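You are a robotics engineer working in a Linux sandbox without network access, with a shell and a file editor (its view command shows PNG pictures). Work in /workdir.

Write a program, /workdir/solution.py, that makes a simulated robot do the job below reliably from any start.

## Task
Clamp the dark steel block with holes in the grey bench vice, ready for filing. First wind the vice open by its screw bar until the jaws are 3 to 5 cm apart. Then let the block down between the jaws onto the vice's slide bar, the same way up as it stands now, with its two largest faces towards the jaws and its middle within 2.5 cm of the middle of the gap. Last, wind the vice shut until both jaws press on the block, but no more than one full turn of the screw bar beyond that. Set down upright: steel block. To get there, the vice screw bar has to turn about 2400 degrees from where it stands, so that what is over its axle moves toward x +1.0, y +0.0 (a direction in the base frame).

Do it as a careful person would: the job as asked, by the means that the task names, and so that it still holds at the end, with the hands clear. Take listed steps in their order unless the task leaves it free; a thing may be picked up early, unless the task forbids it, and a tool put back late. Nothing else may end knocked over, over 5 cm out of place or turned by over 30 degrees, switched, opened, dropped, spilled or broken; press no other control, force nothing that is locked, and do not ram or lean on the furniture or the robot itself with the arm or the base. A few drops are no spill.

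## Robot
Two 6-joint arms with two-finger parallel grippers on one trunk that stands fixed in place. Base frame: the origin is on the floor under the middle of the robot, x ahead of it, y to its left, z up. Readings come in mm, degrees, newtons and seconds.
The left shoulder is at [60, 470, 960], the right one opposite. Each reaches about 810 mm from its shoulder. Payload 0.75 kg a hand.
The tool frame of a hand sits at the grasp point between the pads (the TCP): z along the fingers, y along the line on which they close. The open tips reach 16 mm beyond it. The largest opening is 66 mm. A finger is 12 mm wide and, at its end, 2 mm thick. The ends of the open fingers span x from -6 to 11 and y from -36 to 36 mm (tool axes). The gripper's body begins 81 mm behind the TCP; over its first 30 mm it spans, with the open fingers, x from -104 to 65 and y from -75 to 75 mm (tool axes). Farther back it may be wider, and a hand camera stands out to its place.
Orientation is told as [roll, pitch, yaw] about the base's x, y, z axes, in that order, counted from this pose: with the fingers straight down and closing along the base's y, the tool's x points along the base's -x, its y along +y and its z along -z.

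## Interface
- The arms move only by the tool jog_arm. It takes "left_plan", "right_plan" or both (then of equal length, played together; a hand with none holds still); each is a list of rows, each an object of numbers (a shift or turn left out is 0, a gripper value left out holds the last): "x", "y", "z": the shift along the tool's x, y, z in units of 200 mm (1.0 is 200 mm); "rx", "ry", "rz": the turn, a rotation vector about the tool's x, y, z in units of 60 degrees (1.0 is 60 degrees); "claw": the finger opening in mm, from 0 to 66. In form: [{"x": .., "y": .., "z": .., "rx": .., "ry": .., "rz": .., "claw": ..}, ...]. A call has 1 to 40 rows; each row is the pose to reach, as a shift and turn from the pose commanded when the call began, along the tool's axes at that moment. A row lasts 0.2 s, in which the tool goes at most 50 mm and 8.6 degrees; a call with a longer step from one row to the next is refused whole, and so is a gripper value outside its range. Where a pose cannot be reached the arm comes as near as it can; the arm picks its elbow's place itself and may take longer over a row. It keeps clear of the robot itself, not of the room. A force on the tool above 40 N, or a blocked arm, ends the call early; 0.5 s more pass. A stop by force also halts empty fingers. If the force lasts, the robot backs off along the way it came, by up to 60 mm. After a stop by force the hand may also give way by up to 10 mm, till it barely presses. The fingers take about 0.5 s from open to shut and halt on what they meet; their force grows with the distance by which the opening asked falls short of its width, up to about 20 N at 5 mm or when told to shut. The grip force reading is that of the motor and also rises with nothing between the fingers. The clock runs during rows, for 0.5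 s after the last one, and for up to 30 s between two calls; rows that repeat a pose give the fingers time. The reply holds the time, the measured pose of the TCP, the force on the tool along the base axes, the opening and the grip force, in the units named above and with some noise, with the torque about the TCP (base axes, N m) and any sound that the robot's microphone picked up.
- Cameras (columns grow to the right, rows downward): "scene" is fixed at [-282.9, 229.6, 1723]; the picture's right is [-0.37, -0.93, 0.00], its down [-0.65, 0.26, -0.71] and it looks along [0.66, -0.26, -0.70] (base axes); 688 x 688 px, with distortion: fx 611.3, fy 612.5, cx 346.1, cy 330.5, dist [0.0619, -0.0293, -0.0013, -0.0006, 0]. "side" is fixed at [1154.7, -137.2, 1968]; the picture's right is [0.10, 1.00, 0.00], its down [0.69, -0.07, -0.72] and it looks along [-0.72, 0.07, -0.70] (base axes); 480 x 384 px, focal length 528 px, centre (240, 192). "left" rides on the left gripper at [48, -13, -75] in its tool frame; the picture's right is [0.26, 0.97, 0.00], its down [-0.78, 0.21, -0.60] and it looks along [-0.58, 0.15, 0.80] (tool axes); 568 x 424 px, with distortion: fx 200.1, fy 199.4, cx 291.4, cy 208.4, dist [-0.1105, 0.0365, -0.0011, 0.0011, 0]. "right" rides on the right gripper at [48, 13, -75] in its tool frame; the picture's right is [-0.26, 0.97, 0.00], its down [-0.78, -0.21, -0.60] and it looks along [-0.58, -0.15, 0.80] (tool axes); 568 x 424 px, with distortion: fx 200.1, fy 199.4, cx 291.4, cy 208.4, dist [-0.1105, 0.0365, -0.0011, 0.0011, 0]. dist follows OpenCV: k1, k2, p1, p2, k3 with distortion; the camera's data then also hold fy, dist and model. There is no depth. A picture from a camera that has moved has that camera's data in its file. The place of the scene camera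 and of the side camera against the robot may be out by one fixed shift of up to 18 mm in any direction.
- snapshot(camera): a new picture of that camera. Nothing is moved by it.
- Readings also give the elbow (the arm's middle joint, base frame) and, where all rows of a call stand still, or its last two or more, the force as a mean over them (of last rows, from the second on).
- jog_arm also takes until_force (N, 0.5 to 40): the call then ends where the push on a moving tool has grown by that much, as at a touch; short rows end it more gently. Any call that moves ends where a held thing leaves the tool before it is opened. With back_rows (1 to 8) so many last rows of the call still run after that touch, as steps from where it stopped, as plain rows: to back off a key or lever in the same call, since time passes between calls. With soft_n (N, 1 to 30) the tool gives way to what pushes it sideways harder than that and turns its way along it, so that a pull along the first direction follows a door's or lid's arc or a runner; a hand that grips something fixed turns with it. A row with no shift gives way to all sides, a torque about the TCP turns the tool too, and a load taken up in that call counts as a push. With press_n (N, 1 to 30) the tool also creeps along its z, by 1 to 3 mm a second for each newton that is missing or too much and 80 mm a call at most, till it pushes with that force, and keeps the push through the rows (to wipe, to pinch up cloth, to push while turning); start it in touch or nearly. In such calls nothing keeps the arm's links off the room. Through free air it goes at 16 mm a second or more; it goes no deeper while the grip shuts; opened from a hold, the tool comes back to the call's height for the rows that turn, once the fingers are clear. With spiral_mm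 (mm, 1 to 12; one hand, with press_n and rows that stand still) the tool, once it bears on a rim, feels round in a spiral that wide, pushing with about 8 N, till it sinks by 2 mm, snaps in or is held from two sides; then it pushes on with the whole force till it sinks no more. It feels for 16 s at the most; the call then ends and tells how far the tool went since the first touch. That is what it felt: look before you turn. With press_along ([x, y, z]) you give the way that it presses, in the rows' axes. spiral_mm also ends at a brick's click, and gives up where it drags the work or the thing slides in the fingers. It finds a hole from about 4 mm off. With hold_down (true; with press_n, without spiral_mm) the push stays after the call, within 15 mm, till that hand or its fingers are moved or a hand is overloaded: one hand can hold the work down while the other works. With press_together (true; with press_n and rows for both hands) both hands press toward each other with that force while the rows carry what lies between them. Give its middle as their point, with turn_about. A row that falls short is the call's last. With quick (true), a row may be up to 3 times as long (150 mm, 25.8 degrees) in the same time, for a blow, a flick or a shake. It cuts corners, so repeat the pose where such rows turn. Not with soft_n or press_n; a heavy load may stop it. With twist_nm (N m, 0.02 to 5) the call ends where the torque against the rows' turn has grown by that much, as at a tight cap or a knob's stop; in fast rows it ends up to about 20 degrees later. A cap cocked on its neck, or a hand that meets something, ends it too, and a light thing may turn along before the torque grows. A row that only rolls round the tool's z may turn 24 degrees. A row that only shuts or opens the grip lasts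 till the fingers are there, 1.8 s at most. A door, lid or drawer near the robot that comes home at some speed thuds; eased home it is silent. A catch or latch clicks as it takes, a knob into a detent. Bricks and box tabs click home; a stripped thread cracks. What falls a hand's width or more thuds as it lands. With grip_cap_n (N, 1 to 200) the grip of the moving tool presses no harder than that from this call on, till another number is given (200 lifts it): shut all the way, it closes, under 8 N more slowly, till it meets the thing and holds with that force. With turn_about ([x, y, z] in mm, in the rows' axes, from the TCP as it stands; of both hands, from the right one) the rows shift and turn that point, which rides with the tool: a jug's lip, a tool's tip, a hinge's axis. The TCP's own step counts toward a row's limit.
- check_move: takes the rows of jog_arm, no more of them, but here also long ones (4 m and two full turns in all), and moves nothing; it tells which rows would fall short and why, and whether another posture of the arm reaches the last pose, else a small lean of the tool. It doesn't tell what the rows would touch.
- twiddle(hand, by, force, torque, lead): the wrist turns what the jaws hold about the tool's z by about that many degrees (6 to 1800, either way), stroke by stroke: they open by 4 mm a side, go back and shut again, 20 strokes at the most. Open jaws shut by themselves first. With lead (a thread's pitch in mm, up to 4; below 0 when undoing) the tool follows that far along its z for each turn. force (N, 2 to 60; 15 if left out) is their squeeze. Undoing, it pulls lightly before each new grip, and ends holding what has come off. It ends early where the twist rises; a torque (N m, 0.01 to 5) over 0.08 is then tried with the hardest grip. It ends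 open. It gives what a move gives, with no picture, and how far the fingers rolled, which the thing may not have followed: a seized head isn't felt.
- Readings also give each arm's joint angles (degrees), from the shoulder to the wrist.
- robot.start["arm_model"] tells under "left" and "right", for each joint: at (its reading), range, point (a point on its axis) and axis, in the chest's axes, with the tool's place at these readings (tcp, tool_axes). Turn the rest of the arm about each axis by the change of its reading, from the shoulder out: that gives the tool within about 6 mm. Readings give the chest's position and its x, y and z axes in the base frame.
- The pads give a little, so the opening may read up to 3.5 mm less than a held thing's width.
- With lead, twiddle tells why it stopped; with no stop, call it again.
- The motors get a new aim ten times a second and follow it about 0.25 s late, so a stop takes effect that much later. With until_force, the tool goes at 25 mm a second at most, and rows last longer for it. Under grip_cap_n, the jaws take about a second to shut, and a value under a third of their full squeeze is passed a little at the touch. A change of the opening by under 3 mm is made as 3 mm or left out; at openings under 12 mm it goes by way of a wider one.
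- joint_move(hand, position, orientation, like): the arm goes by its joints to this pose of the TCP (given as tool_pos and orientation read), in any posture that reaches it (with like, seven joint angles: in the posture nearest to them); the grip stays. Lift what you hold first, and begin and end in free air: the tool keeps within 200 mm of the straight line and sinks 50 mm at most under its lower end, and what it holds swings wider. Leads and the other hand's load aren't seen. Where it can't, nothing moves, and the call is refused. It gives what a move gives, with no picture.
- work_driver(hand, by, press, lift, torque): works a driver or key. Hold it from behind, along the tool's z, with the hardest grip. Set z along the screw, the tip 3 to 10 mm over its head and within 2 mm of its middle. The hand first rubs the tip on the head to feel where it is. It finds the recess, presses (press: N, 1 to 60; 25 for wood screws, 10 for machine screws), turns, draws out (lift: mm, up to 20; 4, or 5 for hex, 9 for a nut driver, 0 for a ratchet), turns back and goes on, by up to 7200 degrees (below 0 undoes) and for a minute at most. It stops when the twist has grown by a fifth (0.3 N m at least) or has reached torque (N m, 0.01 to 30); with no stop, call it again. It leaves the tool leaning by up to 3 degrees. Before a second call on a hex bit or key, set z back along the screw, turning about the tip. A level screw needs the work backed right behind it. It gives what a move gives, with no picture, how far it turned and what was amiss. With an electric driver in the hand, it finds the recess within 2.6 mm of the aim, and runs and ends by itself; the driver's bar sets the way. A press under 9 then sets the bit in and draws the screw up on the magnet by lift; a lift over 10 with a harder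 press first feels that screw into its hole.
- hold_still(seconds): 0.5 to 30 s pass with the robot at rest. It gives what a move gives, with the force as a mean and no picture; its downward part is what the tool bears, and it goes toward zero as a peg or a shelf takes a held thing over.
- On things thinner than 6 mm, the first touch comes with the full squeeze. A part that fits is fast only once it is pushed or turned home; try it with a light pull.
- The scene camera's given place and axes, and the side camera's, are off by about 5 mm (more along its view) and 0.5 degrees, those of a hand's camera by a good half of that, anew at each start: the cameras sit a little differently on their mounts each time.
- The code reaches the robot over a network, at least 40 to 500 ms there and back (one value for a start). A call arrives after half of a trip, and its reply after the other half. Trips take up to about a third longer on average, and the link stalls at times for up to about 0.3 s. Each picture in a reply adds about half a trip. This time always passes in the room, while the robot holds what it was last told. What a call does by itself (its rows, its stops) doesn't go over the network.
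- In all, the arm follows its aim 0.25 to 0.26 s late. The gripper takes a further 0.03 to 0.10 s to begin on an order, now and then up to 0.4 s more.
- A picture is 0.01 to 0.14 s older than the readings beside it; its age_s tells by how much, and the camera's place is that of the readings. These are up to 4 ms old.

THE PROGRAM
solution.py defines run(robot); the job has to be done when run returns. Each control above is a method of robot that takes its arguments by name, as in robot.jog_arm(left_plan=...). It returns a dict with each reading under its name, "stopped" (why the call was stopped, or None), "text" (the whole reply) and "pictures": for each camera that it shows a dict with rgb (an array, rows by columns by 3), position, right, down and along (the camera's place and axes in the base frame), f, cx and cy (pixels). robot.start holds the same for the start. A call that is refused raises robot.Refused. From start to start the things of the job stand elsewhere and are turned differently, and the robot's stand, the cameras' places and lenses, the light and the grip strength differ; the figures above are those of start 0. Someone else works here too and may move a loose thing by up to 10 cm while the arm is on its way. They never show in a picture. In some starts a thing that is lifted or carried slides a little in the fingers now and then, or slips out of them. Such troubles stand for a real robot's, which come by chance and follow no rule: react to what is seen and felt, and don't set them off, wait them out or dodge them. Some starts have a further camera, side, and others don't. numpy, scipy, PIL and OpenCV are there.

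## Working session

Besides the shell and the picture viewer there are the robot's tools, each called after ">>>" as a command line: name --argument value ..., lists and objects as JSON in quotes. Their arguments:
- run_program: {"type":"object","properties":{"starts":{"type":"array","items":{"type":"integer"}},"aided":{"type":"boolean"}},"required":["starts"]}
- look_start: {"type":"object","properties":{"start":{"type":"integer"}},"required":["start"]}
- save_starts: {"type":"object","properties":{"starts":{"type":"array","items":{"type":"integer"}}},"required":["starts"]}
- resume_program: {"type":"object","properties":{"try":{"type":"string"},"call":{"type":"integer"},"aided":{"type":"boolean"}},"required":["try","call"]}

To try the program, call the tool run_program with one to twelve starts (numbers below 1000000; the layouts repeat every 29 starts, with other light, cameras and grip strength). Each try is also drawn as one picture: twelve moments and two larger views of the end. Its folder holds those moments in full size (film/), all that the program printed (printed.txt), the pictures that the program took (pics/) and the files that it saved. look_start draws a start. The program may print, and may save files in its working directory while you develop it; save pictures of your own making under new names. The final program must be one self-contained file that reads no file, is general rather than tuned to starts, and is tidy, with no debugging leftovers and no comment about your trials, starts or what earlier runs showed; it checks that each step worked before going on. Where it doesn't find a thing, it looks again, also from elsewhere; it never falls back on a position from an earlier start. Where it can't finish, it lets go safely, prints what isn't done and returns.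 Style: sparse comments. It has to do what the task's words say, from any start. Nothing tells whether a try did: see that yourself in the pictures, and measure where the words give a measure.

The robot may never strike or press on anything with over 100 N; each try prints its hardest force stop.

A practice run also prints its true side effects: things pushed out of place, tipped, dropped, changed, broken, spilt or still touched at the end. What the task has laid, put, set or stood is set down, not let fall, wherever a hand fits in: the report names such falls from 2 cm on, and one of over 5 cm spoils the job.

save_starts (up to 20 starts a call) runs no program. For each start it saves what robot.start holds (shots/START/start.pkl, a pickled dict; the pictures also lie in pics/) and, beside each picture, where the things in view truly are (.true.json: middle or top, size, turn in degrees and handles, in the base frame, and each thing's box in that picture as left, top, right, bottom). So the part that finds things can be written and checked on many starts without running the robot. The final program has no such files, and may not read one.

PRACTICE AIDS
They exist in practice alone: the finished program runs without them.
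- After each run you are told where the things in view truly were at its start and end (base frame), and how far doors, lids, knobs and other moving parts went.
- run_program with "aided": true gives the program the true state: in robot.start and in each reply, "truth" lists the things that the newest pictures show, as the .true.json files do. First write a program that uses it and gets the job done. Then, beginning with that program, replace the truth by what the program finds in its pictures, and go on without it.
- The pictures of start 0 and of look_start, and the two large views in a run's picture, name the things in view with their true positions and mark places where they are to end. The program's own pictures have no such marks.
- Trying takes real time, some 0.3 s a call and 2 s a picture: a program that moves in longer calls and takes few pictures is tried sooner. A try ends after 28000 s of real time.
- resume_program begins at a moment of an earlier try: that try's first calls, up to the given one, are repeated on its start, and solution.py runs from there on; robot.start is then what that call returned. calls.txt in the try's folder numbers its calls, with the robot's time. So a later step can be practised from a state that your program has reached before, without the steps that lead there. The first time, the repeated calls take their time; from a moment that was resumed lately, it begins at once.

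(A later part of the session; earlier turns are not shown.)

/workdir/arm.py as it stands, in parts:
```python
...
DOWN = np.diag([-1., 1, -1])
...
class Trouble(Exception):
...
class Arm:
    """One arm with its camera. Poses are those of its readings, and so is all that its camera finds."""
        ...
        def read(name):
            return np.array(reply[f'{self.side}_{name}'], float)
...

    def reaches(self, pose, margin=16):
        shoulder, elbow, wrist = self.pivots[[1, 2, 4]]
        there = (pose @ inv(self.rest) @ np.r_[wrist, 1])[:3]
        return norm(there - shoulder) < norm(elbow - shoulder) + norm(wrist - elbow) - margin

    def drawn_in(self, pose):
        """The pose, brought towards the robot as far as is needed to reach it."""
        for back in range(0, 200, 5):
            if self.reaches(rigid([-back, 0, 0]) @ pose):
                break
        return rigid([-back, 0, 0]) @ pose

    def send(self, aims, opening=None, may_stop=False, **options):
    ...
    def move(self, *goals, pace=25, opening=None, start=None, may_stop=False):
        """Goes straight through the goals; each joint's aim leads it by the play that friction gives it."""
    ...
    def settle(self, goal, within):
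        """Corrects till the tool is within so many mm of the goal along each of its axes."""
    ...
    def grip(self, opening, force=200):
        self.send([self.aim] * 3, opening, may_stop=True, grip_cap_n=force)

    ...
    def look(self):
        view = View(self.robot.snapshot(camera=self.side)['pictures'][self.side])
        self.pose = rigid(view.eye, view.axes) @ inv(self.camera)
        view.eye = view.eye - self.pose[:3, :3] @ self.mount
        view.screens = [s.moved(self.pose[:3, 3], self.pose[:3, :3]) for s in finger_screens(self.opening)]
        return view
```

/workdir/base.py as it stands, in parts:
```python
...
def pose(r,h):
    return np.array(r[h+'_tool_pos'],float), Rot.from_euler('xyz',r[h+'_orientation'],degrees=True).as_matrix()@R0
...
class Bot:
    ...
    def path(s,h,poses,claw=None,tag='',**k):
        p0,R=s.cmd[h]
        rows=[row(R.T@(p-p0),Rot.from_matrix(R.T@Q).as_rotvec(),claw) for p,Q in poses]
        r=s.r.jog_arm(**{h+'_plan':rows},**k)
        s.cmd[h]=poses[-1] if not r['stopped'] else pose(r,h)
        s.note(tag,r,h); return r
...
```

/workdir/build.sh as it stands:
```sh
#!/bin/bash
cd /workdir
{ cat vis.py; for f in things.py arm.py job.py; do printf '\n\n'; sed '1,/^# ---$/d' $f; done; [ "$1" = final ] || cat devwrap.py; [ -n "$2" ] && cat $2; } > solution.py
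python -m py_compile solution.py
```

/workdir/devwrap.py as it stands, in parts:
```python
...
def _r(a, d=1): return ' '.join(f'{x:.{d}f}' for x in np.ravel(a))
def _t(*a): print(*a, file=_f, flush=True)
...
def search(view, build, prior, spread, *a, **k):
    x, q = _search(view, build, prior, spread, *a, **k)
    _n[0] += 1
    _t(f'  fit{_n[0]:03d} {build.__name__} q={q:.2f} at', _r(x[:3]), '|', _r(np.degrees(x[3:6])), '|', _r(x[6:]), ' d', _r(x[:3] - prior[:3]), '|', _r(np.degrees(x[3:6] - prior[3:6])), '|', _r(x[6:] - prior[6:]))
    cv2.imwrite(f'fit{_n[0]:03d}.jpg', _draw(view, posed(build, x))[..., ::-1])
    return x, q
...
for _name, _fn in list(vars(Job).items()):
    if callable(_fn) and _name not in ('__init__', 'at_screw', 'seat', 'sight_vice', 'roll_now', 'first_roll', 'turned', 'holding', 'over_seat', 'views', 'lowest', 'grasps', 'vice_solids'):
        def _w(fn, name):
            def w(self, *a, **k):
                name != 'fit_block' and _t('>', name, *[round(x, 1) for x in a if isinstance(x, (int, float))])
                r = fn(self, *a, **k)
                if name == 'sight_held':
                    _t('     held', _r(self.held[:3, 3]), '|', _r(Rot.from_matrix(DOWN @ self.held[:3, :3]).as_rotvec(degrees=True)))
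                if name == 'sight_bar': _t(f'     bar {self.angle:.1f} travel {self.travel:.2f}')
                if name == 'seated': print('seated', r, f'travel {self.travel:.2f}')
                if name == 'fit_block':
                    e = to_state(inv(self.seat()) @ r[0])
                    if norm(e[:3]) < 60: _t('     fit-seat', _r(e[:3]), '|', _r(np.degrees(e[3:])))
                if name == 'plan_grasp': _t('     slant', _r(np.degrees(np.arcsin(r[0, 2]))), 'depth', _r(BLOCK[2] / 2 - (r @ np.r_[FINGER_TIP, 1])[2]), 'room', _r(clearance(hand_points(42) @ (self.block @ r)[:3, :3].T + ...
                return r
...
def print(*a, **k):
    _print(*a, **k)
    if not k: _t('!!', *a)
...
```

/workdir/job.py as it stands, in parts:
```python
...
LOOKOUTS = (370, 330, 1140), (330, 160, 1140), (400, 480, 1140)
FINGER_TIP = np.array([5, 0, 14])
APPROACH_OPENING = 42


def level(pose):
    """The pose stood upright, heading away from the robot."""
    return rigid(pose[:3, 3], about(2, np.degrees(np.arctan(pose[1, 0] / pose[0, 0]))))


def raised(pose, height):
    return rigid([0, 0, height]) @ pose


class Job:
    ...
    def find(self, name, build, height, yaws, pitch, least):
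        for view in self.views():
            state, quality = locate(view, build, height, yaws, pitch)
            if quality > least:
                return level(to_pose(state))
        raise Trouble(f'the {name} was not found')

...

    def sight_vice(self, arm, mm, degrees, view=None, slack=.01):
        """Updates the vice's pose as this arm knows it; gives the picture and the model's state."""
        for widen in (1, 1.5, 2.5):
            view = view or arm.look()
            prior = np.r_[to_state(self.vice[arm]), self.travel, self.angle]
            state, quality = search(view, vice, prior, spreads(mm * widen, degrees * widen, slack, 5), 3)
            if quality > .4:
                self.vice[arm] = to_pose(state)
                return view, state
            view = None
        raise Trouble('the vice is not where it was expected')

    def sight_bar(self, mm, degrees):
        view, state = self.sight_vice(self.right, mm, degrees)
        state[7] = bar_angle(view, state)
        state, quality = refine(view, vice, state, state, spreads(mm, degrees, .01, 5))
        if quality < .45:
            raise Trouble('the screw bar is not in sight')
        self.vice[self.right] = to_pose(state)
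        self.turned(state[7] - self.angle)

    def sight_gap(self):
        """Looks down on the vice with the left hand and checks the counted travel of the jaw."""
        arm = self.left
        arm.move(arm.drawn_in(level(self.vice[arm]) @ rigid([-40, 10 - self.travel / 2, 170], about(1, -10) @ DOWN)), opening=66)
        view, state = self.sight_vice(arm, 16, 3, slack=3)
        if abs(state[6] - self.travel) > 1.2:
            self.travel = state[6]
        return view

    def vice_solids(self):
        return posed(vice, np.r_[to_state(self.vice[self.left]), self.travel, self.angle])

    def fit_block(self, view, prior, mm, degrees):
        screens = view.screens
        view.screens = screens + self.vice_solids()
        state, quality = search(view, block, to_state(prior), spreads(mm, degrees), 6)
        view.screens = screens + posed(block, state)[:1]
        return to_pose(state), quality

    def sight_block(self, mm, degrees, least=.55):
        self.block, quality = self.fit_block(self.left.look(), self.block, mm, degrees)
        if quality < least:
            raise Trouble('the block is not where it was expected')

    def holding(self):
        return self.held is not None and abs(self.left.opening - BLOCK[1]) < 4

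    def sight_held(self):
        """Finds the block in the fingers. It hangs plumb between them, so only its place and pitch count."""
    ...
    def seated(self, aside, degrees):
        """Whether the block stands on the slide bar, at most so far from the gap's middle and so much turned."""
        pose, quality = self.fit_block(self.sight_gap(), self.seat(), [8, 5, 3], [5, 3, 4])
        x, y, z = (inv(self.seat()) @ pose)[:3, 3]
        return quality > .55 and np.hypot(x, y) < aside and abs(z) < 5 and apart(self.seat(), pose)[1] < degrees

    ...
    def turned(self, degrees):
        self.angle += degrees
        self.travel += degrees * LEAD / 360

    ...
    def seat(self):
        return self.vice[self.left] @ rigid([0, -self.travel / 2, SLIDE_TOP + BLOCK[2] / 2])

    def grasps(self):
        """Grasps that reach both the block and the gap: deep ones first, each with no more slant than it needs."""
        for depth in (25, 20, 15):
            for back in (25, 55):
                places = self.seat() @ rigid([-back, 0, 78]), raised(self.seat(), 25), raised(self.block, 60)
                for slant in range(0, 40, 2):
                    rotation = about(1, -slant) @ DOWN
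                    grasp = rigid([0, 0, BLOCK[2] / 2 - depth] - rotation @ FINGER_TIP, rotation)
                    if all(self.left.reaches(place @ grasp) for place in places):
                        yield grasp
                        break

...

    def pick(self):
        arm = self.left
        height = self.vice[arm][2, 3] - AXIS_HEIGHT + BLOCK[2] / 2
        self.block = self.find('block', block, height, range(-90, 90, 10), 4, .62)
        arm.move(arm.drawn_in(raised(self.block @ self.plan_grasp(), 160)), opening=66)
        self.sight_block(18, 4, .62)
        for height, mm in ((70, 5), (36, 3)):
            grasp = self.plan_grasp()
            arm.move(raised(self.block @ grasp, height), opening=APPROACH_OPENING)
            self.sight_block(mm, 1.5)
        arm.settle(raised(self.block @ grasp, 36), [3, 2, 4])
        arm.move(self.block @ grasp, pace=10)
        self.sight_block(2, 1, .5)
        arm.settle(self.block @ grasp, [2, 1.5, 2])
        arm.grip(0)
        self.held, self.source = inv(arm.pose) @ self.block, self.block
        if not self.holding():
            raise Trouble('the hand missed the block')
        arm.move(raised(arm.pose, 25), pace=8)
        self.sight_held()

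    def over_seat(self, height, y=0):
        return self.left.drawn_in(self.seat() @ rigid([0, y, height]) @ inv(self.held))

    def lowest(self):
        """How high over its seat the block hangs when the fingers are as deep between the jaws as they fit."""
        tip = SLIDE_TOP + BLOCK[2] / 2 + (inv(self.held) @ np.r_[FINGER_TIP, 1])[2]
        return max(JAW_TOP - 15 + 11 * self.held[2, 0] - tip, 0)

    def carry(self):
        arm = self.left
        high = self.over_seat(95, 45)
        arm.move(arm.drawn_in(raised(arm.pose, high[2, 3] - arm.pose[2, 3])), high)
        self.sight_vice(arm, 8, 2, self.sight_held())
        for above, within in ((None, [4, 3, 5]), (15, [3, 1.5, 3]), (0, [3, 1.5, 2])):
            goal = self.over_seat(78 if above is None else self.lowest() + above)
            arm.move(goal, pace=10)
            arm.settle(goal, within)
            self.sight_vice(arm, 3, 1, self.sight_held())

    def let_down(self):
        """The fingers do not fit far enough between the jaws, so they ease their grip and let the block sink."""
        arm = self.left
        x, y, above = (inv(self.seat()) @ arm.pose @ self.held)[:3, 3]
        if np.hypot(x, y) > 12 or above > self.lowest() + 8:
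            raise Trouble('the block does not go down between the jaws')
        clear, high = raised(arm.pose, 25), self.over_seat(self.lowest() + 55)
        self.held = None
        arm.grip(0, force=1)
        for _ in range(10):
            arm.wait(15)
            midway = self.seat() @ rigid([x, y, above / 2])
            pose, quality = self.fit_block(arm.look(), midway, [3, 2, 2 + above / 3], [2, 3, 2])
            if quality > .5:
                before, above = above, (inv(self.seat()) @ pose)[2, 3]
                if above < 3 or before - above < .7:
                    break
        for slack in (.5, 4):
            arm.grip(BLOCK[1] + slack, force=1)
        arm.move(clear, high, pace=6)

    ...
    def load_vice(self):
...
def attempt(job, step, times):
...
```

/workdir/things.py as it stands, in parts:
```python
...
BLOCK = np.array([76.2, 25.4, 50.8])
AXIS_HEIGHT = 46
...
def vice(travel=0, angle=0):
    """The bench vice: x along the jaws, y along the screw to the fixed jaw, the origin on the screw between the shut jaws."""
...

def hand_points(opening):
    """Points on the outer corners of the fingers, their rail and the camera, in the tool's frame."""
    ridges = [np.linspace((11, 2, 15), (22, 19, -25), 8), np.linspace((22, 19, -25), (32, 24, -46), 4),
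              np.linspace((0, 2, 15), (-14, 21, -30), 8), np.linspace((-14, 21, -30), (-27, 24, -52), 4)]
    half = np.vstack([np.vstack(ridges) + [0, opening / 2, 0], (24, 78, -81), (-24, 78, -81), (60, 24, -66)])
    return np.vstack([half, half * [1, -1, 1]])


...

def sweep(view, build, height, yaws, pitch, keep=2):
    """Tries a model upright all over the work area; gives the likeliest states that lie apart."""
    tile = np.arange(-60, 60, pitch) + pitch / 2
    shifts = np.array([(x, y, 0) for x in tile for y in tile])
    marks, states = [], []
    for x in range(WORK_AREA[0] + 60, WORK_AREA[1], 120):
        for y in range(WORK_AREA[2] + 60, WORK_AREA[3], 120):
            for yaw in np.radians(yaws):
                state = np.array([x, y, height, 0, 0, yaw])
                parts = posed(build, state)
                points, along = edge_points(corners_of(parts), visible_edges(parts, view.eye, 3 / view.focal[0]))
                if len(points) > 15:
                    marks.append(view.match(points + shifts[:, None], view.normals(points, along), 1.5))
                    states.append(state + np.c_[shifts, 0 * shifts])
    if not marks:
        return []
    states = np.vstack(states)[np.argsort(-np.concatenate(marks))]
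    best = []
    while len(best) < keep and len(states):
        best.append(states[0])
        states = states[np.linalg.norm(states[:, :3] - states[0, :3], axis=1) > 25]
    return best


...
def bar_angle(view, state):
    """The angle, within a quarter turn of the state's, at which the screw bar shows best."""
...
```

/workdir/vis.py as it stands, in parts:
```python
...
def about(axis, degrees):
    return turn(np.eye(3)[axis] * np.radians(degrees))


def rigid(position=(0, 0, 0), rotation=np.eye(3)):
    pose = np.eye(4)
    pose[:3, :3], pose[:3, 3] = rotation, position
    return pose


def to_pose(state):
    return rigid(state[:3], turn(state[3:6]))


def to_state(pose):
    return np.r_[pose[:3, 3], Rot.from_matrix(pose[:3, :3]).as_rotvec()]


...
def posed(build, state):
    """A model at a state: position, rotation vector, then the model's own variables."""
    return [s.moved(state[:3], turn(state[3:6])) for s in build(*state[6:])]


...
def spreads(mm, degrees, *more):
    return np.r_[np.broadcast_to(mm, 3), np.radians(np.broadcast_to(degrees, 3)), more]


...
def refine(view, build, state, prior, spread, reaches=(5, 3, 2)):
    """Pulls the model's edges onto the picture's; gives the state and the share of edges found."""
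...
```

```bash
cd /workdir && cp job.py v/job_ctx3.py && cp arm.py v/arm_ctx3.py && cp things.py v/things_ctx3.py && python - <<'EOF'
import re
def sub(path, old, new):
    s = open(path).read()
    assert s.count(old) == 1, (path, old, s.count(old))
    open(path, 'w').write(s.replace(old, new))

s = open('things.py').read()
a, b = s.index('def hand_points'), s.index('def sweep')
open('things.py', 'w').write(s[:a] + s[b:])

sub('arm.py', '''    def reaches(self, pose, margin=16):
''', '''    def reaches(self, pose, margin):
''')
sub('arm.py', '''    def drawn_in(self, pose):
        """The pose, brought towards the robot as far as is needed to reach it."""
        for back in range(0, 200, 5):
            if self.reaches(rigid([-back, 0, 0]) @ pose):
                break
        return rigid([-back, 0, 0]) @ pose
''', '''    def drawn_in(self, pose, margin=38):
        """The pose, brought back from full stretch, where the joints' friction reads as a high force."""
        for back in range(0, 150, 5):
            if self.reaches(rigid([-back, 0, 0]) @ pose, margin):
                break
        return rigid([-back, 0, 0]) @ pose

    def slanted(self, *places):
        """The hand with its fingertips on the origin, slanted just enough to reach these places with ease."""
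        for slant in range(0, 39, 2):
            hand = rigid(rotation=about(1, -slant) @ DOWN) @ rigid(-FINGER_TIP)
            if all(self.reaches(place @ hand, 50) for place in places):
                break
        return hand
''')
sub('arm.py', '''PLAY = ''', '''FINGER_TIP = np.array([5, 0, 14])
PLAY = ''')

sub('job.py', '''FINGER_TIP = np.array([5, 0, 14])
APPROACH_OPENING = 42
''', '''GRIP_DEPTH = 25
''')
s = open('job.py').read()
a, b = s.index('    def sight_vice'), s.index('    def fit_block')
s = s[:a] + '''    def sight_vice(self, arm, mm, degrees, view=None, slack=.01):
        """Updates the vice's pose as this arm knows it; gives the picture and the model's state."""
        for widen in (1, 1.5, 2.5):
            view = view or arm.look()
            prior = np.r_[to_state(self.vice[arm]), self.travel, self.angle]
            spread = spreads(mm * widen, degrees * widen, slack, 5)
            state, quality = search(view, vice, prior, spread, 3)
            if arm is self.right:
                state[7] = bar_angle(view, state)
                state, quality = refine(view, vice, state, state, spread)
            if quality > .42:
                self.vice[arm] = to_pose(state)
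                return view, state
            view = None
        raise Trouble('the vice is not where it was expected')

    def sight_bar(self, mm, degrees):
        _, state = self.sight_vice(self.right, mm, degrees)
        self.turned(state[7] - self.angle)

    def sight_gap(self):
        """Looks down on the vice with the left hand and checks the counted travel of the jaw."""
        arm = self.left
        place = level(self.vice[arm]) @ rigid([-50, 10 - self.travel / 2, 155])
        arm.move(arm.drawn_in(place @ arm.slanted(place)), opening=66)
        view, state = self.sight_vice(arm, 16, 3, slack=3)
        if abs(state[6] - self.travel) > 1.2:
            self.travel = state[6]
        return view

''' + s[b:]
s = s.replace("screens + self.vice_solids()", "screens + posed(vice, np.r_[to_state(self.vice[self.left]), self.travel, self.angle])")
a, b = s.index('    def grasps'), s.index('    def lowest')
s = s[:a] + '''    def pick(self):
        arm = self.left
        height = self.vice[arm][2, 3] - AXIS_HEIGHT + BLOCK[2] / 2
        self.block = self.find('block', block, height, range(-90, 90, 10), 4, .62)
        hand = arm.slanted(self.seat() @ rigid([-15, 0, 50]), raised(self.block, 40))

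        def at_depth(depth):
            return self.block @ rigid([0, 0, BLOCK[2] / 2 - depth]) @ hand

        arm.move(arm.drawn_in(at_depth(-135)), opening=66)
        self.sight_block(18, 4, .62)
        for depth, mm in ((-45, 5), (-11, 3)):
            arm.move(at_depth(depth), opening=BLOCK[1] + 14)
            self.sight_block(mm, 1.5)
        arm.settle(at_depth(-11), [3, 2, 4])
        arm.move(at_depth(8), pace=10)
        self.sight_block(2, 1, .5)
        arm.settle(at_depth(8), [3, 1.5, 3])
        arm.move(at_depth(GRIP_DEPTH), pace=10, opening=BLOCK[1] + 6)
        arm.settle(at_depth(GRIP_DEPTH), [2.5, 2, 2.5])
        arm.grip(0)
        self.held, self.source = inv(arm.pose) @ self.block, self.block
        if not self.holding():
            raise Trouble('the hand missed the block')
        arm.move(raised(arm.pose, 25), pace=8)
        self.sight_held()

    def over_seat(self, height, y=0):
        return self.seat() @ rigid([0, y, height]) @ inv(self.held)

''' + s[b:]
a, b = s.index('    def carry'), s.index('    def let_down')
s = s[:a] + '''    def carry(self):
        arm = self.left
        if not self.holding():
            raise Trouble('the block is not in the hand')
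        high = arm.drawn_in(self.over_seat(95, 45))
        arm.move(arm.drawn_in(raised(arm.pose, high[2, 3] - arm.pose[2, 3])), high)
        self.sight_vice(arm, 8, 2, self.sight_held())
        for above, margin, within in ((53, 38, [4, 3, 5]), (15, 26, [3, 1.5, 3]), (0, 14, [3, 1.5, 2])):
            goal = arm.drawn_in(self.over_seat(78 if above > 15 else self.lowest() + above), margin)
            arm.move(goal, pace=10)
            arm.settle(goal, within)
            self.sight_vice(arm, 3, 1, self.sight_held())

''' + s[b:]
s = s.replace("clear, high = raised(arm.pose, 25), self.over_seat(self.lowest() + 55)", "clear, high = raised(arm.pose, 25), arm.drawn_in(self.over_seat(self.lowest() + 55))")
open('job.py', 'w').write(s)
EOF
sed -n '/def put_back/,$p' job.py
```

```text
    def put_back(self):
        arm = self.left
        home = self.source @ inv(self.held)
        if apart(arm.pose, home)[0] > 60:
            height = self.over_seat(95)[2, 3]
            arm.move(*(arm.drawn_in(raised(pose, height - pose[2, 3])) for pose in (arm.pose, home)), pace=15)
        arm.move(raised(home, 20))
        arm.settle(raised(home, 20), 3)
        arm.move(raised(home, -3), pace=4, may_stop=True)

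    # The steps

    def stand_clear(self):
        left, right = self.left, self.right
        if self.holding():
            self.put_back()
        self.held = None
        if self.vice:
            height = self.vice[left][2, 3] + 170 - left.pose[2, 3]
            if height > 15:
                left.move(raised(left.pose, 25), left.drawn_in(raised(left.pose, max(height, 25))), pace=12,
                          opening=min(max(left.opening + 4, BLOCK[1] + 4), 66), may_stop=True)
            if apart(right.pose, self.at_screw(HUB_GRIP, 0))[0] < 90:
                right.move(self.at_screw(-190, self.roll_now()), opening=66, may_stop=True)

    def open_vice(self):
        self.find_vice()
        self.sight_gap()
        self.face_screw()
        self.wind_to(OPEN_TRAVEL)
        self.sight_gap()
        if abs(self.travel - OPEN_TRAVEL) > .7:
            raise Trouble(f'the jaws are {self.travel + SHUT_GAP:.0f} mm apart')

    def load_vice(self):
        if self.source is not None and self.seated(20, 30):
            return
        self.pick()
        self.carry()
        self.let_down()
        if not self.seated(20, 30):
            raise Trouble('the block does not stand on the slide bar')

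    def clamp(self):
        self.face_screw()
        self.wind_to(CLAMP_TRAVEL + .6, twist_nm=1.)
        for _ in range(6):
            if self.travel > CLAMP_TRAVEL - 2 and self.stroke(-90, pace=5, twist_nm=.9):
                break
        else:
            raise Trouble('the jaws do not press on the block')
        if not self.seated(24, 8) or abs(self.travel - CLAMP_TRAVEL) > 1.5:
            raise Trouble('the block is not square between the jaws')


def attempt(job, step, times):
    for _ in range(times):
        try:
            step()
            return True
        except (Trouble, job.robot.Refused) as trouble:
            print(f'Trouble: {trouble}')
            try:
                job.stand_clear()
            except (Trouble, job.robot.Refused) as trouble:
                print(f'Trouble in letting go: {trouble}')
    return False


def run(robot):
    job = Job(robot)
    steps = [('wind the vice open', job.open_vice, 5),
             ('set the block between the jaws', job.load_vice, 6),
             ('wind the vice shut on the block', job.clamp, 5),
             ('take the hands clear', job.stand_clear, 2)]
    for k, (_, step, times) in enumerate(steps):
        if not attempt(job, step, times):
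            print('Not done:', '; '.join(name for name, _, _ in steps[k:]))
            return
    print('The block is clamped in the vice.')
```

```bash
cd /workdir && python - <<'EOF'
s = open('job.py').read()
a, b = s.index('    def load_vice'), s.index('    def clamp')
s = s[:a] + '''    def load_vice(self):
        if not self.holding():
            if self.source is not None and self.seated(20, 30):
                return
            self.pick()
        if not self.attempt(self.carry, 3):
            raise Trouble('the block was not brought between the jaws')
        self.let_down()
        if not self.seated(20, 30):
            raise Trouble('the block does not stand on the slide bar')

''' + s[b:]
a = s.index('\ndef attempt')
s = s[:a] + '''    def attempt(self, step, times, recover=None):
        for _ in range(times):
            try:
                step()
                return True
            except (Trouble, self.robot.Refused) as trouble:
                print(f'Trouble: {trouble}')
                if recover:
                    self.attempt(recover, 3)
        return False


def run(robot):
    job = Job(robot)
    steps = [('wind the vice open', job.open_vice, 5),
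             ('set the block between the jaws', job.load_vice, 6),
             ('wind the vice shut on the block', job.clamp, 5),
             ('take the hands clear', job.stand_clear, 2)]
    for k, (_, step, times) in enumerate(steps):
        if not job.attempt(step, times, job.stand_clear):
            print('Not done:', '; '.join(name for name, _, _ in steps[k:]))
            return
    print('The block is clamped in the vice.')
'''
s = s.replace("((53, 38, [4, 3, 5]), (15, 26, [3, 1.5, 3]), (0, 14, [3, 1.5, 2]))", "((None, 38, [4, 3, 5]), (15, 26, [3, 1.5, 3]), (0, 14, [3, 1.5, 2]))")
s = s.replace("78 if above > 15 else", "78 if above is None else")
open('job.py', 'w').write(s)
s = open('devwrap.py').read()
s = '\n'.join(l for l in s.split('\n') if "name == 'plan_grasp'" not in l)
s = s.replace("'grasps', 'vice_solids')", "'attempt')")
s = s.replace("                return r\n            return w", "                if name == 'pick': _t('     slant', _r(np.degrees(np.arcsin(self.held[2, 0]))))\n                return r\n            return w")
open('devwrap.py', 'w').write(s)
EOF
./build.sh && sed -n '/def attempt/,$p' job.py | head -5 && python - <<'EOF'
import sys; sys.path.insert(0, '/workdir')
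import pickle, json
from job import *
class R: pass
r = R(); r.start = pickle.load(open('/workdir/shots/16/start.pkl', 'rb'))
arm = Arm(r, 'left')
for vx, vy in ((460, 38), (450, 48), (450, 98), (400, 48), (400, 98), (400, 148), (350, 98), (350, 148)):
    V = rigid([vx, vy, 930]); seat = V @ rigid([0, -23, 40.7])
    place = V @ rigid([-50, 10 - 23, 155]); h = arm.slanted(place); p = arm.drawn_in(place @ h)
    hand = arm.slanted(seat @ rigid([-15, 0, 50]))
    out = []
    for y, z, m in ((45, 95, 38), (0, 78, 38), (0, 42, 26), (0, 27, 14)):
        g = seat @ rigid([0, y, z + .4]) @ hand
        out.append(round((g - arm.drawn_in(g, m))[0, 3]))
    print(vx, vy, 'gap slant', round(np.degrees(np.arcsin(h[0, 2]))), 'back', round((place @ h - p)[0, 3]), 'grasp slant', round(np.degrees(np.arcsin(hand[0, 2]))), out)
EOF
```

```text
    def attempt(self, step, times, recover=None):
        for _ in range(times):
            try:
                step()
                return True
460 38 gap slant 38 back 35 grasp slant 38 [0, 55, 0, 0]
450 48 gap slant 38 back 0 grasp slant 38 [0, 25, 0, 0]
450 98 gap slant 28 back 0 grasp slant 24 [0, 20, 0, 0]
400 48 gap slant 36 back 0 grasp slant 32 [0, 10, 0, 0]
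400 98 gap slant 20 back 0 grasp slant 14 [0, 15, 0, 0]
400 148 gap slant 4 back 0 grasp slant 0 [0, 15, 0, 0]
350 98 gap slant 8 back 0 grasp slant 2 [0, 15, 0, 0]
350 148 gap slant 0 back 0 grasp slant 0 [0, 0, 0, 0]
```

>>> run_program --starts '[19,20,16,41,25,28,7,48,49,45,43,44]' --aided true

```text
start 19: the program ran to its end; ended at 581 s after 243 calls; force stops 0; side effects: none; picture: runs/019_start19/film.png
truly, at the start (base frame, mm): vice screw bar middle [450.0, -27.0, 926.0], turned to -0.0 degrees (shut 0.0, open 200.0); steel setup block middle [525.0, 203.0, 905.0], turned 0.0 degrees; vice jaw middle [450.0, 48.0, 950.0], slid to -0.0 (shut 0.0, open 80.0)
truly, at the end (base frame, mm): vice screw bar middle [450.0, -50.0, 926.0], turned to 1372.5 degrees (shut 0.0, open 200.0); steel setup block middle [451.0, 34.0, 967.0], turned 0.0 degrees; vice jaw middle [450.0, 25.0, 950.0], slid to 22.9 (shut 0.0, open 80.0)
truly, parts that move: vice screw bar turns from 0 (shut) to 200 (open) degrees: -0 at the start, -0 to 2759.1 on the way, 1372.5 at the end; vice jaw slides from 0 (shut) to 80 (open) mm: -0 at the start, -0 to 46 on the way, 22.9 at the end; drill chuck turns from 0 (shut) to 360 (open) degrees: 0 at the start, 0 to 0 on the way, 0 at the end; left machine bench drawer slides from 0 (shut) to 425 (open) mm: 0 at the start, 0 to 0 on the way, 0 at the end
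seated True travel 45.99
seated True travel 22.87
The block is clamped in the vice.
real 1125 cpu 174

start 20: the program ran to its end; ended at 519 s after 236 calls; force stops 0; side effects: none; picture: runs/019_start20/film.png
truly, at the start (base frame, mm): vice screw bar middle [350.0, 23.0, 926.0], turned to -0.0 degrees (shut 0.0, open 200.0); steel setup block middle [383.0, 251.0, 905.0], turned 0.0 degrees; vice jaw middle [350.0, 98.0, 950.0], slid to -0.0 (shut 0.0, open 80.0)
truly, at the end (base frame, mm): vice screw bar middle [350.0, 0.0, 926.0], turned to 1370.8 degrees (shut 0.0, open 200.0); steel setup block middle [350.0, 84.0, 967.0], turned 0.0 degrees; vice jaw middle [350.0, 75.0, 950.0], slid to 22.8 (shut 0.0, open 80.0)
truly, parts that move: vice screw bar turns from 0 (shut) to 200 (open) degrees: -0 at the start, -0 to 2758.6 on the way, 1370.8 at the end; vice jaw slides from 0 (shut) to 80 (open) mm: -0 at the start, -0 to 46 on the way, 22.8 at the end; left machine bench drawer slides from 0 (shut) to 425 (open) mm: 0 at the start, 0 to 0 on the way, 0 at the end
seated True travel 45.98
seated True travel 22.84
The block is clamped in the vice.
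real 1072 cpu 175

start 16: the program ran to its end; ended at 594 s after 252 calls; force stops 4, the hardest at 52 N; side effects: none; picture: runs/019_start16/film.png
truly, at the start (base frame, mm): vice screw bar middle [450.0, -27.0, 926.0], turned to -0.0 degrees (shut 0.0, open 200.0); steel setup block middle [487.0, 331.0, 905.0], turned 0.0 degrees; vice jaw middle [450.0, 48.0, 950.0], slid to -0.0 (shut 0.0, open 80.0)
truly, at the end (base frame, mm): vice screw bar middle [450.0, -50.0, 926.0], turned to 1371.5 degrees (shut 0.0, open 200.0); steel setup block middle [450.0, 34.0, 967.0], turned 0.0 degrees; vice jaw middle [450.0, 25.0, 950.0], slid to 22.9 (shut 0.0, open 80.0)
truly, parts that move: vice screw bar turns from 0 (shut) to 200 (open) degrees: -0 at the start, -0 to 2758.5 on the way, 1371.5 at the end; vice jaw slides from 0 (shut) to 80 (open) mm: -0 at the start, -0 to 46 on the way, 22.9 at the end; drill chuck turns from 0 (shut) to 360 (open) degrees: 0 at the start, 0 to 0 on the way, 0 at the end; left machine bench drawer slides from 0 (shut) to 425 (open) mm: 0 at the start, 0 to 0 on the way, 0 at the end
seated True travel 45.98
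seated True travel 22.87
The block is clamped in the vice.
real 1134 cpu 177

start 41: the program ran to its end; ended at 540 s after 231 calls; force stops 0; side effects: none; picture: runs/019_start41/film.png
truly, at the start (base frame, mm): vice screw bar middle [400.0, 23.0, 926.0], turned to -0.0 degrees (shut 0.0, open 200.0); steel setup block middle [448.0, 301.0, 905.0], turned 0.0 degrees; vice jaw middle [400.0, 98.0, 950.0], slid to -0.0 (shut 0.0, open 80.0)
truly, at the end (base frame, mm): vice screw bar middle [400.0, 0.0, 926.0], turned to 1372.0 degrees (shut 0.0, open 200.0); steel setup block middle [403.0, 84.0, 967.0], turned 0.0 degrees; vice jaw middle [400.0, 75.0, 950.0], slid to 22.9 (shut 0.0, open 80.0)
truly, parts that move: vice screw bar turns from 0 (shut) to 200 (open) degrees: -0 at the start, -0 to 2760.5 on the way, 1372 at the end; vice jaw slides from 0 (shut) to 80 (open) mm: -0 at the start, -0 to 46 on the way, 22.9 at the end; drill chuck turns from 0 (shut) to 360 (open) degrees: 0 at the start, 0 to 0 on the way, 0 at the end; drill quill slides from 0 (shut) to 54 (open) mm: -0 at the start, -0 to -0 on the way, -0 at the end; drill press switch turns from -25 (shut) to 25 (open) degrees: -25 at the start, -25 to -25 on the way, -25 at the end; left machine bench drawer slides from 0 (shut) to 425 (open) mm: 0 at the start, 0 to 0 on the way, 0 at the end
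seated True travel 46.01
seated True travel 22.87
The block is clamped in the vice.
real 1082 cpu 174

start 25: the program ran to its end; ended at 568 s after 233 calls; force stops 0; side effects: none; picture: runs/019_start25/film.png
truly, at the start (base frame, mm): vice screw bar middle [400.0, -27.0, 926.0], turned to -0.0 degrees (shut 0.0, open 200.0); steel setup block middle [421.0, 219.0, 905.0], turned 0.0 degrees; vice jaw middle [400.0, 48.0, 950.0], slid to -0.0 (shut 0.0, open 80.0)
truly, at the end (base frame, mm): vice screw bar middle [400.0, -50.0, 926.0], turned to 1372.1 degrees (shut 0.0, open 200.0); steel setup block middle [401.0, 34.0, 967.0], turned 0.0 degrees; vice jaw middle [400.0, 25.0, 950.0], slid to 22.9 (shut 0.0, open 80.0)
truly, parts that move: vice screw bar turns from 0 (shut) to 200 (open) degrees: -0 at the start, -0 to 2759.1 on the way, 1372.1 at the end; vice jaw slides from 0 (shut) to 80 (open) mm: -0 at the start, -0 to 46 on the way, 22.9 at the end; left machine bench drawer slides from 0 (shut) to 425 (open) mm: 0 at the start, 0 to 0 on the way, 0 at the end
seated True travel 45.99
seated True travel 22.87
The block is clamped in the vice.
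real 1085 cpu 169

start 28: the program ran to its end; ended at 603 s after 231 calls; force stops 0; side effects: none; picture: runs/019_start28/film.png
truly, at the start (base frame, mm): vice screw bar middle [350.0, 23.0, 926.0], turned to -0.0 degrees (shut 0.0, open 200.0); steel setup block middle [393.0, 273.0, 905.0], turned 0.0 degrees; vice jaw middle [350.0, 98.0, 950.0], slid to -0.0 (shut 0.0, open 80.0)
truly, at the end (base frame, mm): vice screw bar middle [350.0, 0.0, 926.0], turned to 1370.9 degrees (shut 0.0, open 200.0); steel setup block middle [349.0, 84.0, 967.0], turned 0.0 degrees; vice jaw middle [350.0, 75.0, 950.0], slid to 22.9 (shut 0.0, open 80.0)
truly, parts that move: vice screw bar turns from 0 (shut) to 200 (open) degrees: -0 at the start, -0 to 2759 on the way, 1370.9 at the end; vice jaw slides from 0 (shut) to 80 (open) mm: -0 at the start, -0 to 46 on the way, 22.9 at the end; drill chuck turns from 0 (shut) to 360 (open) degrees: 0 at the start, 0 to 0 on the way, 0 at the end; drill quill slides from 0 (shut) to 54 (open) mm: -0 at the start, -0 to -0 on the way, -0 at the end; left machine bench drawer slides from 0 (shut) to 425 (open) mm: 0 at the start, 0 to 0 on the way, 0 at the end
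seated True travel 45.98
seated True travel 22.85
The block is clamped in the vice.
real 1093 cpu 171

start 7: the program ran to its end; ended at 580 s after 235 calls; force stops 0; side effects: none; picture: runs/019_start7/film.png
truly, at the start (base frame, mm): vice screw bar middle [400.0, 23.0, 926.0], turned to -0.0 degrees (shut 0.0, open 200.0); steel setup block middle [463.0, 254.0, 905.0], turned 0.0 degrees; vice jaw middle [400.0, 98.0, 950.0], slid to -0.0 (shut 0.0, open 80.0)
truly, at the end (base frame, mm): vice screw bar middle [400.0, 0.0, 926.0], turned to 1371.2 degrees (shut 0.0, open 200.0); steel setup block middle [401.0, 84.0, 967.0], turned 0.0 degrees; vice jaw middle [400.0, 75.0, 950.0], slid to 22.9 (shut 0.0, open 80.0)
truly, parts that move: vice screw bar turns from 0 (shut) to 200 (open) degrees: -0 at the start, -0 to 2759.1 on the way, 1371.2 at the end; vice jaw slides from 0 (shut) to 80 (open) mm: -0 at the start, -0 to 46 on the way, 22.9 at the end; drill chuck turns from 0 (shut) to 360 (open) degrees: 0 at the start, 0 to 0 on the way, 0 at the end; drill press switch turns from -25 (shut) to 25 (open) degrees: -25 at the start, -25 to -25 on the way, -25 at the end; drill quill slides from 0 (shut) to 54 (open) mm: -0 at the start, -0 to -0 on the way, -0 at the end; left machine bench drawer slides from 0 (shut) to 425 (open) mm: 0 at the start, 0 to 0 on the way, 0 at the end
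seated True travel 45.99
seated True travel 22.85
The block is clamped in the vice.
real 1117 cpu 174

start 48: the program ran to its end; ended at 561 s after 240 calls; force stops 0; side effects: none; picture: runs/019_start48/film.png
truly, at the start (base frame, mm): vice screw bar middle [450.0, -27.0, 926.0], turned to -0.0 degrees (shut 0.0, open 200.0); steel setup block middle [525.0, 203.0, 905.0], turned 0.0 degrees; vice jaw middle [450.0, 48.0, 950.0], slid to -0.0 (shut 0.0, open 80.0)
truly, at the end (base frame, mm): vice screw bar middle [450.0, -50.0, 926.0], turned to 1373.4 degrees (shut 0.0, open 200.0); steel setup block middle [452.0, 34.0, 967.0], turned 0.0 degrees; vice jaw middle [450.0, 25.0, 950.0], slid to 22.9 (shut 0.0, open 80.0)
truly, parts that move: vice screw bar turns from 0 (shut) to 200 (open) degrees: -0 at the start, -0 to 2759 on the way, 1373.4 at the end; vice jaw slides from 0 (shut) to 80 (open) mm: -0 at the start, -0 to 46 on the way, 22.9 at the end; drill chuck turns from 0 (shut) to 360 (open) degrees: 0 at the start, 0 to 0 on the way, 0 at the end; drill press switch turns from -25 (shut) to 25 (open) degrees: -25 at the start, -25 to -25 on the way, -25 at the end; drill quill slides from 0 (shut) to 54 (open) mm: -0 at the start, -0 to -0 on the way, -0 at the end; left machine bench drawer slides from 0 (shut) to 425 (open) mm: 0 at the start, 0 to 0 on the way, 0 at the end
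seated True travel 45.98
seated True travel 22.90
The block is clamped in the vice.
real 1099 cpu 175

start 49: the program ran to its end; ended at 527 s after 231 calls; force stops 0; side effects: none; picture: runs/019_start49/film.png
truly, at the start (base frame, mm): vice screw bar middle [350.0, 23.0, 926.0], turned to -0.0 degrees (shut 0.0, open 200.0); steel setup block middle [383.0, 251.0, 905.0], turned 0.0 degrees; vice jaw middle [350.0, 98.0, 950.0], slid to -0.0 (shut 0.0, open 80.0)
truly, at the end (base frame, mm): vice screw bar middle [350.0, 0.0, 926.0], turned to 1371.0 degrees (shut 0.0, open 200.0); steel setup block middle [351.0, 84.0, 967.0], turned 0.0 degrees; vice jaw middle [350.0, 75.0, 950.0], slid to 22.9 (shut 0.0, open 80.0)
truly, parts that move: vice screw bar turns from 0 (shut) to 200 (open) degrees: -0 at the start, -0 to 2759.4 on the way, 1371 at the end; vice jaw slides from 0 (shut) to 80 (open) mm: -0 at the start, -0 to 46 on the way, 22.9 at the end; drill chuck turns from 0 (shut) to 360 (open) degrees: 0 at the start, 0 to 0 on the way, 0 at the end; drill press switch turns from -25 (shut) to 25 (open) degrees: -25 at the start, -25 to -25 on the way, -25 at the end; drill quill slides from 0 (shut) to 54 (open) mm: -0 at the start, -0 to -0 on the way, -0 at the end; left machine bench drawer slides from 0 (shut) to 425 (open) mm: 0 at the start, 0 to 0 on the way, 0 at the end
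seated True travel 46.00
seated True travel 22.85
The block is clamped in the vice.
real 1065 cpu 164

start 45: the program ran to its end; ended at 757 s after 304 calls; force stops 1, the hardest at 41 N; side effects: none; picture: runs/019_start45/film.png
truly, at the start (base frame, mm): vice screw bar middle [450.0, -27.0, 926.0], turned to -0.0 degrees (shut 0.0, open 200.0); steel setup block middle [487.0, 331.0, 905.0], turned 0.0 degrees; vice jaw middle [450.0, 48.0, 950.0], slid to -0.0 (shut 0.0, open 80.0)
truly, at the end (base frame, mm): vice screw bar middle [450.0, -50.0, 926.0], turned to 1372.0 degrees (shut 0.0, open 200.0); steel setup block middle [452.0, 34.0, 967.0], turned 0.0 degrees; vice jaw middle [450.0, 25.0, 950.0], slid to 22.9 (shut 0.0, open 80.0)
truly, parts that move: vice screw bar turns from 0 (shut) to 200 (open) degrees: -0 at the start, -0 to 2757.5 on the way, 1372 at the end; vice jaw slides from 0 (shut) to 80 (open) mm: -0 at the start, -0 to 46 on the way, 22.9 at the end; drill chuck turns from 0 (shut) to 360 (open) degrees: 0 at the start, 0 to 0 on the way, 0 at the end; left machine bench drawer slides from 0 (shut) to 425 (open) mm: 0 at the start, 0 to 0 on the way, 0 at the end
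seated True travel 45.96
seated True travel 22.88
The block is clamped in the vice.
real 1255 cpu 210

start 43: the program ran to its end; ended at 523 s after 232 calls; force stops 0; side effects: none; picture: runs/019_start43/film.png
truly, at the start (base frame, mm): vice screw bar middle [400.0, 23.0, 926.0], turned to -0.0 degrees (shut 0.0, open 200.0); steel setup block middle [435.0, 357.0, 905.0], turned 0.0 degrees; vice jaw middle [400.0, 98.0, 950.0], slid to -0.0 (shut 0.0, open 80.0)
truly, at the end (base frame, mm): vice screw bar middle [400.0, 0.0, 926.0], turned to 1371.8 degrees (shut 0.0, open 200.0); steel setup block middle [399.0, 84.0, 967.0], turned 0.0 degrees; vice jaw middle [400.0, 75.0, 950.0], slid to 22.9 (shut 0.0, open 80.0)
truly, parts that move: vice screw bar turns from 0 (shut) to 200 (open) degrees: -0 at the start, -0 to 2758.9 on the way, 1371.8 at the end; vice jaw slides from 0 (shut) to 80 (open) mm: -0 at the start, -0 to 46 on the way, 22.9 at the end; drill chuck turns from 0 (shut) to 360 (open) degrees: 0 at the start, 0 to 0 on the way, 0 at the end; drill quill slides from 0 (shut) to 54 (open) mm: -0 at the start, -0 to -0 on the way, -0 at the end; left machine bench drawer slides from 0 (shut) to 425 (open) mm: 0 at the start, 0 to 0 on the way, 0 at the end
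seated True travel 45.98
seated True travel 22.87
The block is clamped in the vice.
real 1065 cpu 167

start 44: the program ran to its end; ended at 637 s after 250 calls; force stops 0; side effects: none; picture: runs/019_start44/film.png
truly, at the start (base frame, mm): vice screw bar middle [350.0, 23.0, 926.0], turned to -0.0 degrees (shut 0.0, open 200.0); steel setup block middle [425.0, 371.0, 905.0], turned 0.0 degrees; vice jaw middle [350.0, 98.0, 950.0], slid to -0.0 (shut 0.0, open 80.0); wood scrap middle [513.0, 557.0, 893.0], turned -120.0 degrees; scrap tin middle [530.0, 548.0, 910.0], turned -90.0 degrees; wood scrap middle [547.0, 558.0, 893.0], turned 120.0 degrees
truly, at the end (base frame, mm): vice screw bar middle [350.0, 0.0, 926.0], turned to 1372.0 degrees (shut 0.0, open 200.0); steel setup block middle [352.0, 84.0, 967.0], turned 0.0 degrees; vice jaw middle [350.0, 75.0, 950.0], slid to 22.9 (shut 0.0, open 80.0)
truly, parts that move: vice screw bar turns from 0 (shut) to 200 (open) degrees: -0 at the start, -0 to 2758.9 on the way, 1372 at the end; vice jaw slides from 0 (shut) to 80 (open) mm: -0 at the start, -0 to 46 on the way, 22.9 at the end; drill chuck turns from 0 (shut) to 360 (open) degrees: 0 at the start, 0 to 0 on the way, 0 at the end; left machine bench drawer slides from 0 (shut) to 425 (open) mm: 0 at the start, 0 to 0 on the way, 0 at the end
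seated True travel 45.98
seated True travel 22.86
The block is clamped in the vice.
real 1193 cpu 176
```

```bash
cd /workdir && for s in 16 45 44 19 48; do echo == $s; grep -n -E '^!!|stopped' runs/019_start$s/trace.txt | cut -c1-250; done; cat runs/019_start16/printed.txt
```

```text
== 16
67:28 jog_a r 12 t82 460.0 -45.7 931.2 | -92.4 22.4 179.0 | F -4 -5 2 | T -0.46 0.22 -0.13 | o 29.3 32.5 stopped in row 12 (right hand): the force on the tool passed its limit at 43 N (the readings are from after th 
135:61 jog_a r 12 t154 461.6 -59.5 926.8 | -92.2 52.7 177.2 | F -6 -6 2 | T 0.10 0.13 -0.31 | o 29.4 33.4 stopped in row 11 (right hand): the force on the tool passed its limit at 41 N (the readings are from after th 
161:73 jog_a r 12 t179 460.7 -60.1 927.4 | -92.3 45.0 177.7 | F -8 -6 4 | T -0.58 0.38 -0.60 | o 29.4 32.6 stopped in row 11 (right hand): the force on the tool passed its limit at 52 N (the readings are from after th 
217:100 jog_a r 12 t236 460.3 -72.0 932.4 | -92.3 12.2 178.6 | F -4 -2 2 | T -0.64 0.20 -0.08 | o 29.1 32.9 stopped in row 12 (right hand): the force on the tool passed its limit at 42 N (the readings are from after th 
406:!! seated True travel 45.98
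550:240 jog_a r 19 t573 465.5 -65.0 942.1 | 165.3 86.7 71.8 | F -0 -1 1 | T -0.17 -0.07 -0.15 | o 27.5 27.9 stopped in row 17 (right hand): the torque grew by the amount asked; the commanded pose is now the measured on 
568:247 jog_a r 19 t586 465.5 -62.1 941.8 | 145.1 85.2 51.4 | F 1 -0 1 | T -0.27 -0.13 -0.19 | o 27.5 33.3 stopped in row 8 (right hand): the torque grew by the amount asked; the commanded pose is now the measured one 
584:!! seated True travel 22.87
588:!! The block is clamped in the vice.
589:!! real 1134 cpu 177
== 45
173:76 jog_a r 12 t200 462.4 -53.8 927.5 | -92.5 53.7 176.8 | F -3 -4 -0 | T 0.02 0.22 -0.18 | o 29.8 20.6 stopped in row 10 (right hand): the force on the tool passed its limit at 41 N (the readings are from after th 
537:!! seated True travel 45.96
675:291 jog_a r 19 t730 465.4 -64.2 941.3 | 157.1 86.0 63.5 | F 1 -0 0 | T -0.18 0.31 -0.10 | o 27.8 20.5 stopped in row 17 (right hand): the torque grew by the amount asked; the commanded pose is now the measured on 
695:299 jog_a r 19 t747 466.6 -64.3 930.8 | 99.0 68.2 3.6 | F -5 -2 4 | T -0.49 0.17 -0.22 | o 30.7 21.1 stopped in row 12 (right hand): the torque grew by the amount asked; the commanded pose is now the measured on 
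711:!! seated True travel 22.88
715:!! The block is clamped in the vice.
716:!! real 1255 cpu 210
== 44
411:!! seated True travel 45.98
549:238 jog_a r 19 t614 386.6 -19.9 951.5 | 151.1 82.9 54.0 | F 0 -1 -1 | T 0.03 0.23 0.12 | o 28.1 20.0 stopped in row 18 (right hand): the torque grew by the amount asked; the commanded pose is now the measured on 
567:245 jog_a r 19 t628 386.5 -19.1 951.2 | 143.9 82.2 47.3 | F -0 1 2 | T -0.35 0.30 0.02 | o 28.3 19.7 stopped in row 8 (right hand): the torque grew by the amount asked; the commanded pose is now the measured one 
583:!! seated True travel 22.86
587:!! The block is clamped in the vice.
588:!! real 1193 cpu 176
== 19
388:!! seated True travel 45.99
527:230 jog_a r 19 t559 447.1 -52.5 932.1 | 104.4 87.5 15.3 | F -2 -2 1 | T -0.08 -0.08 -0.14 | o 27.4 33.2 stopped in row 17 (right hand): the torque grew by the amount asked; the commanded pose is now the measured on 
547:238 jog_a r 19 t573 448.8 -55.3 916.6 | 91.2 78.5 0.7 | F -5 -0 1 | T -0.32 -0.22 -0.12 | o 29.7 32.7 stopped in row 10 (right hand): the torque grew by the amount asked; the commanded pose is now the measured on 
563:!! seated True travel 22.87
567:!! The block is clamped in the vice.
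568:!! real 1125 cpu 174
== 48
360:155 jog_a l 3 t369 447.1 14.2 1025.8 | -2.0 -41.3 1.8 | F -6 14 -5 | T -0.16 -0.25 -0.21 | o 15.5 0.0 stopped in row 3 (left hand): the held thing left the tool; the commanded pose is now the measured one 
377:!! seated True travel 45.98
541:235 jog_a r 19 t554 447.7 -54.1 911.4 | 79.2 87.3 -11.9 | F -1 1 1 | T 0.12 -0.04 0.32 | o 28.7 20.9 stopped in row 9 (right hand): the torque grew by the amount asked; the commanded pose is now the measured one 
557:!! seated True travel 22.90
561:!! The block is clamped in the vice.
562:!! real 1099 cpu 175
seated True travel 45.98
seated True travel 22.87
The block is clamped in the vice.
real 1134 cpu 177
```

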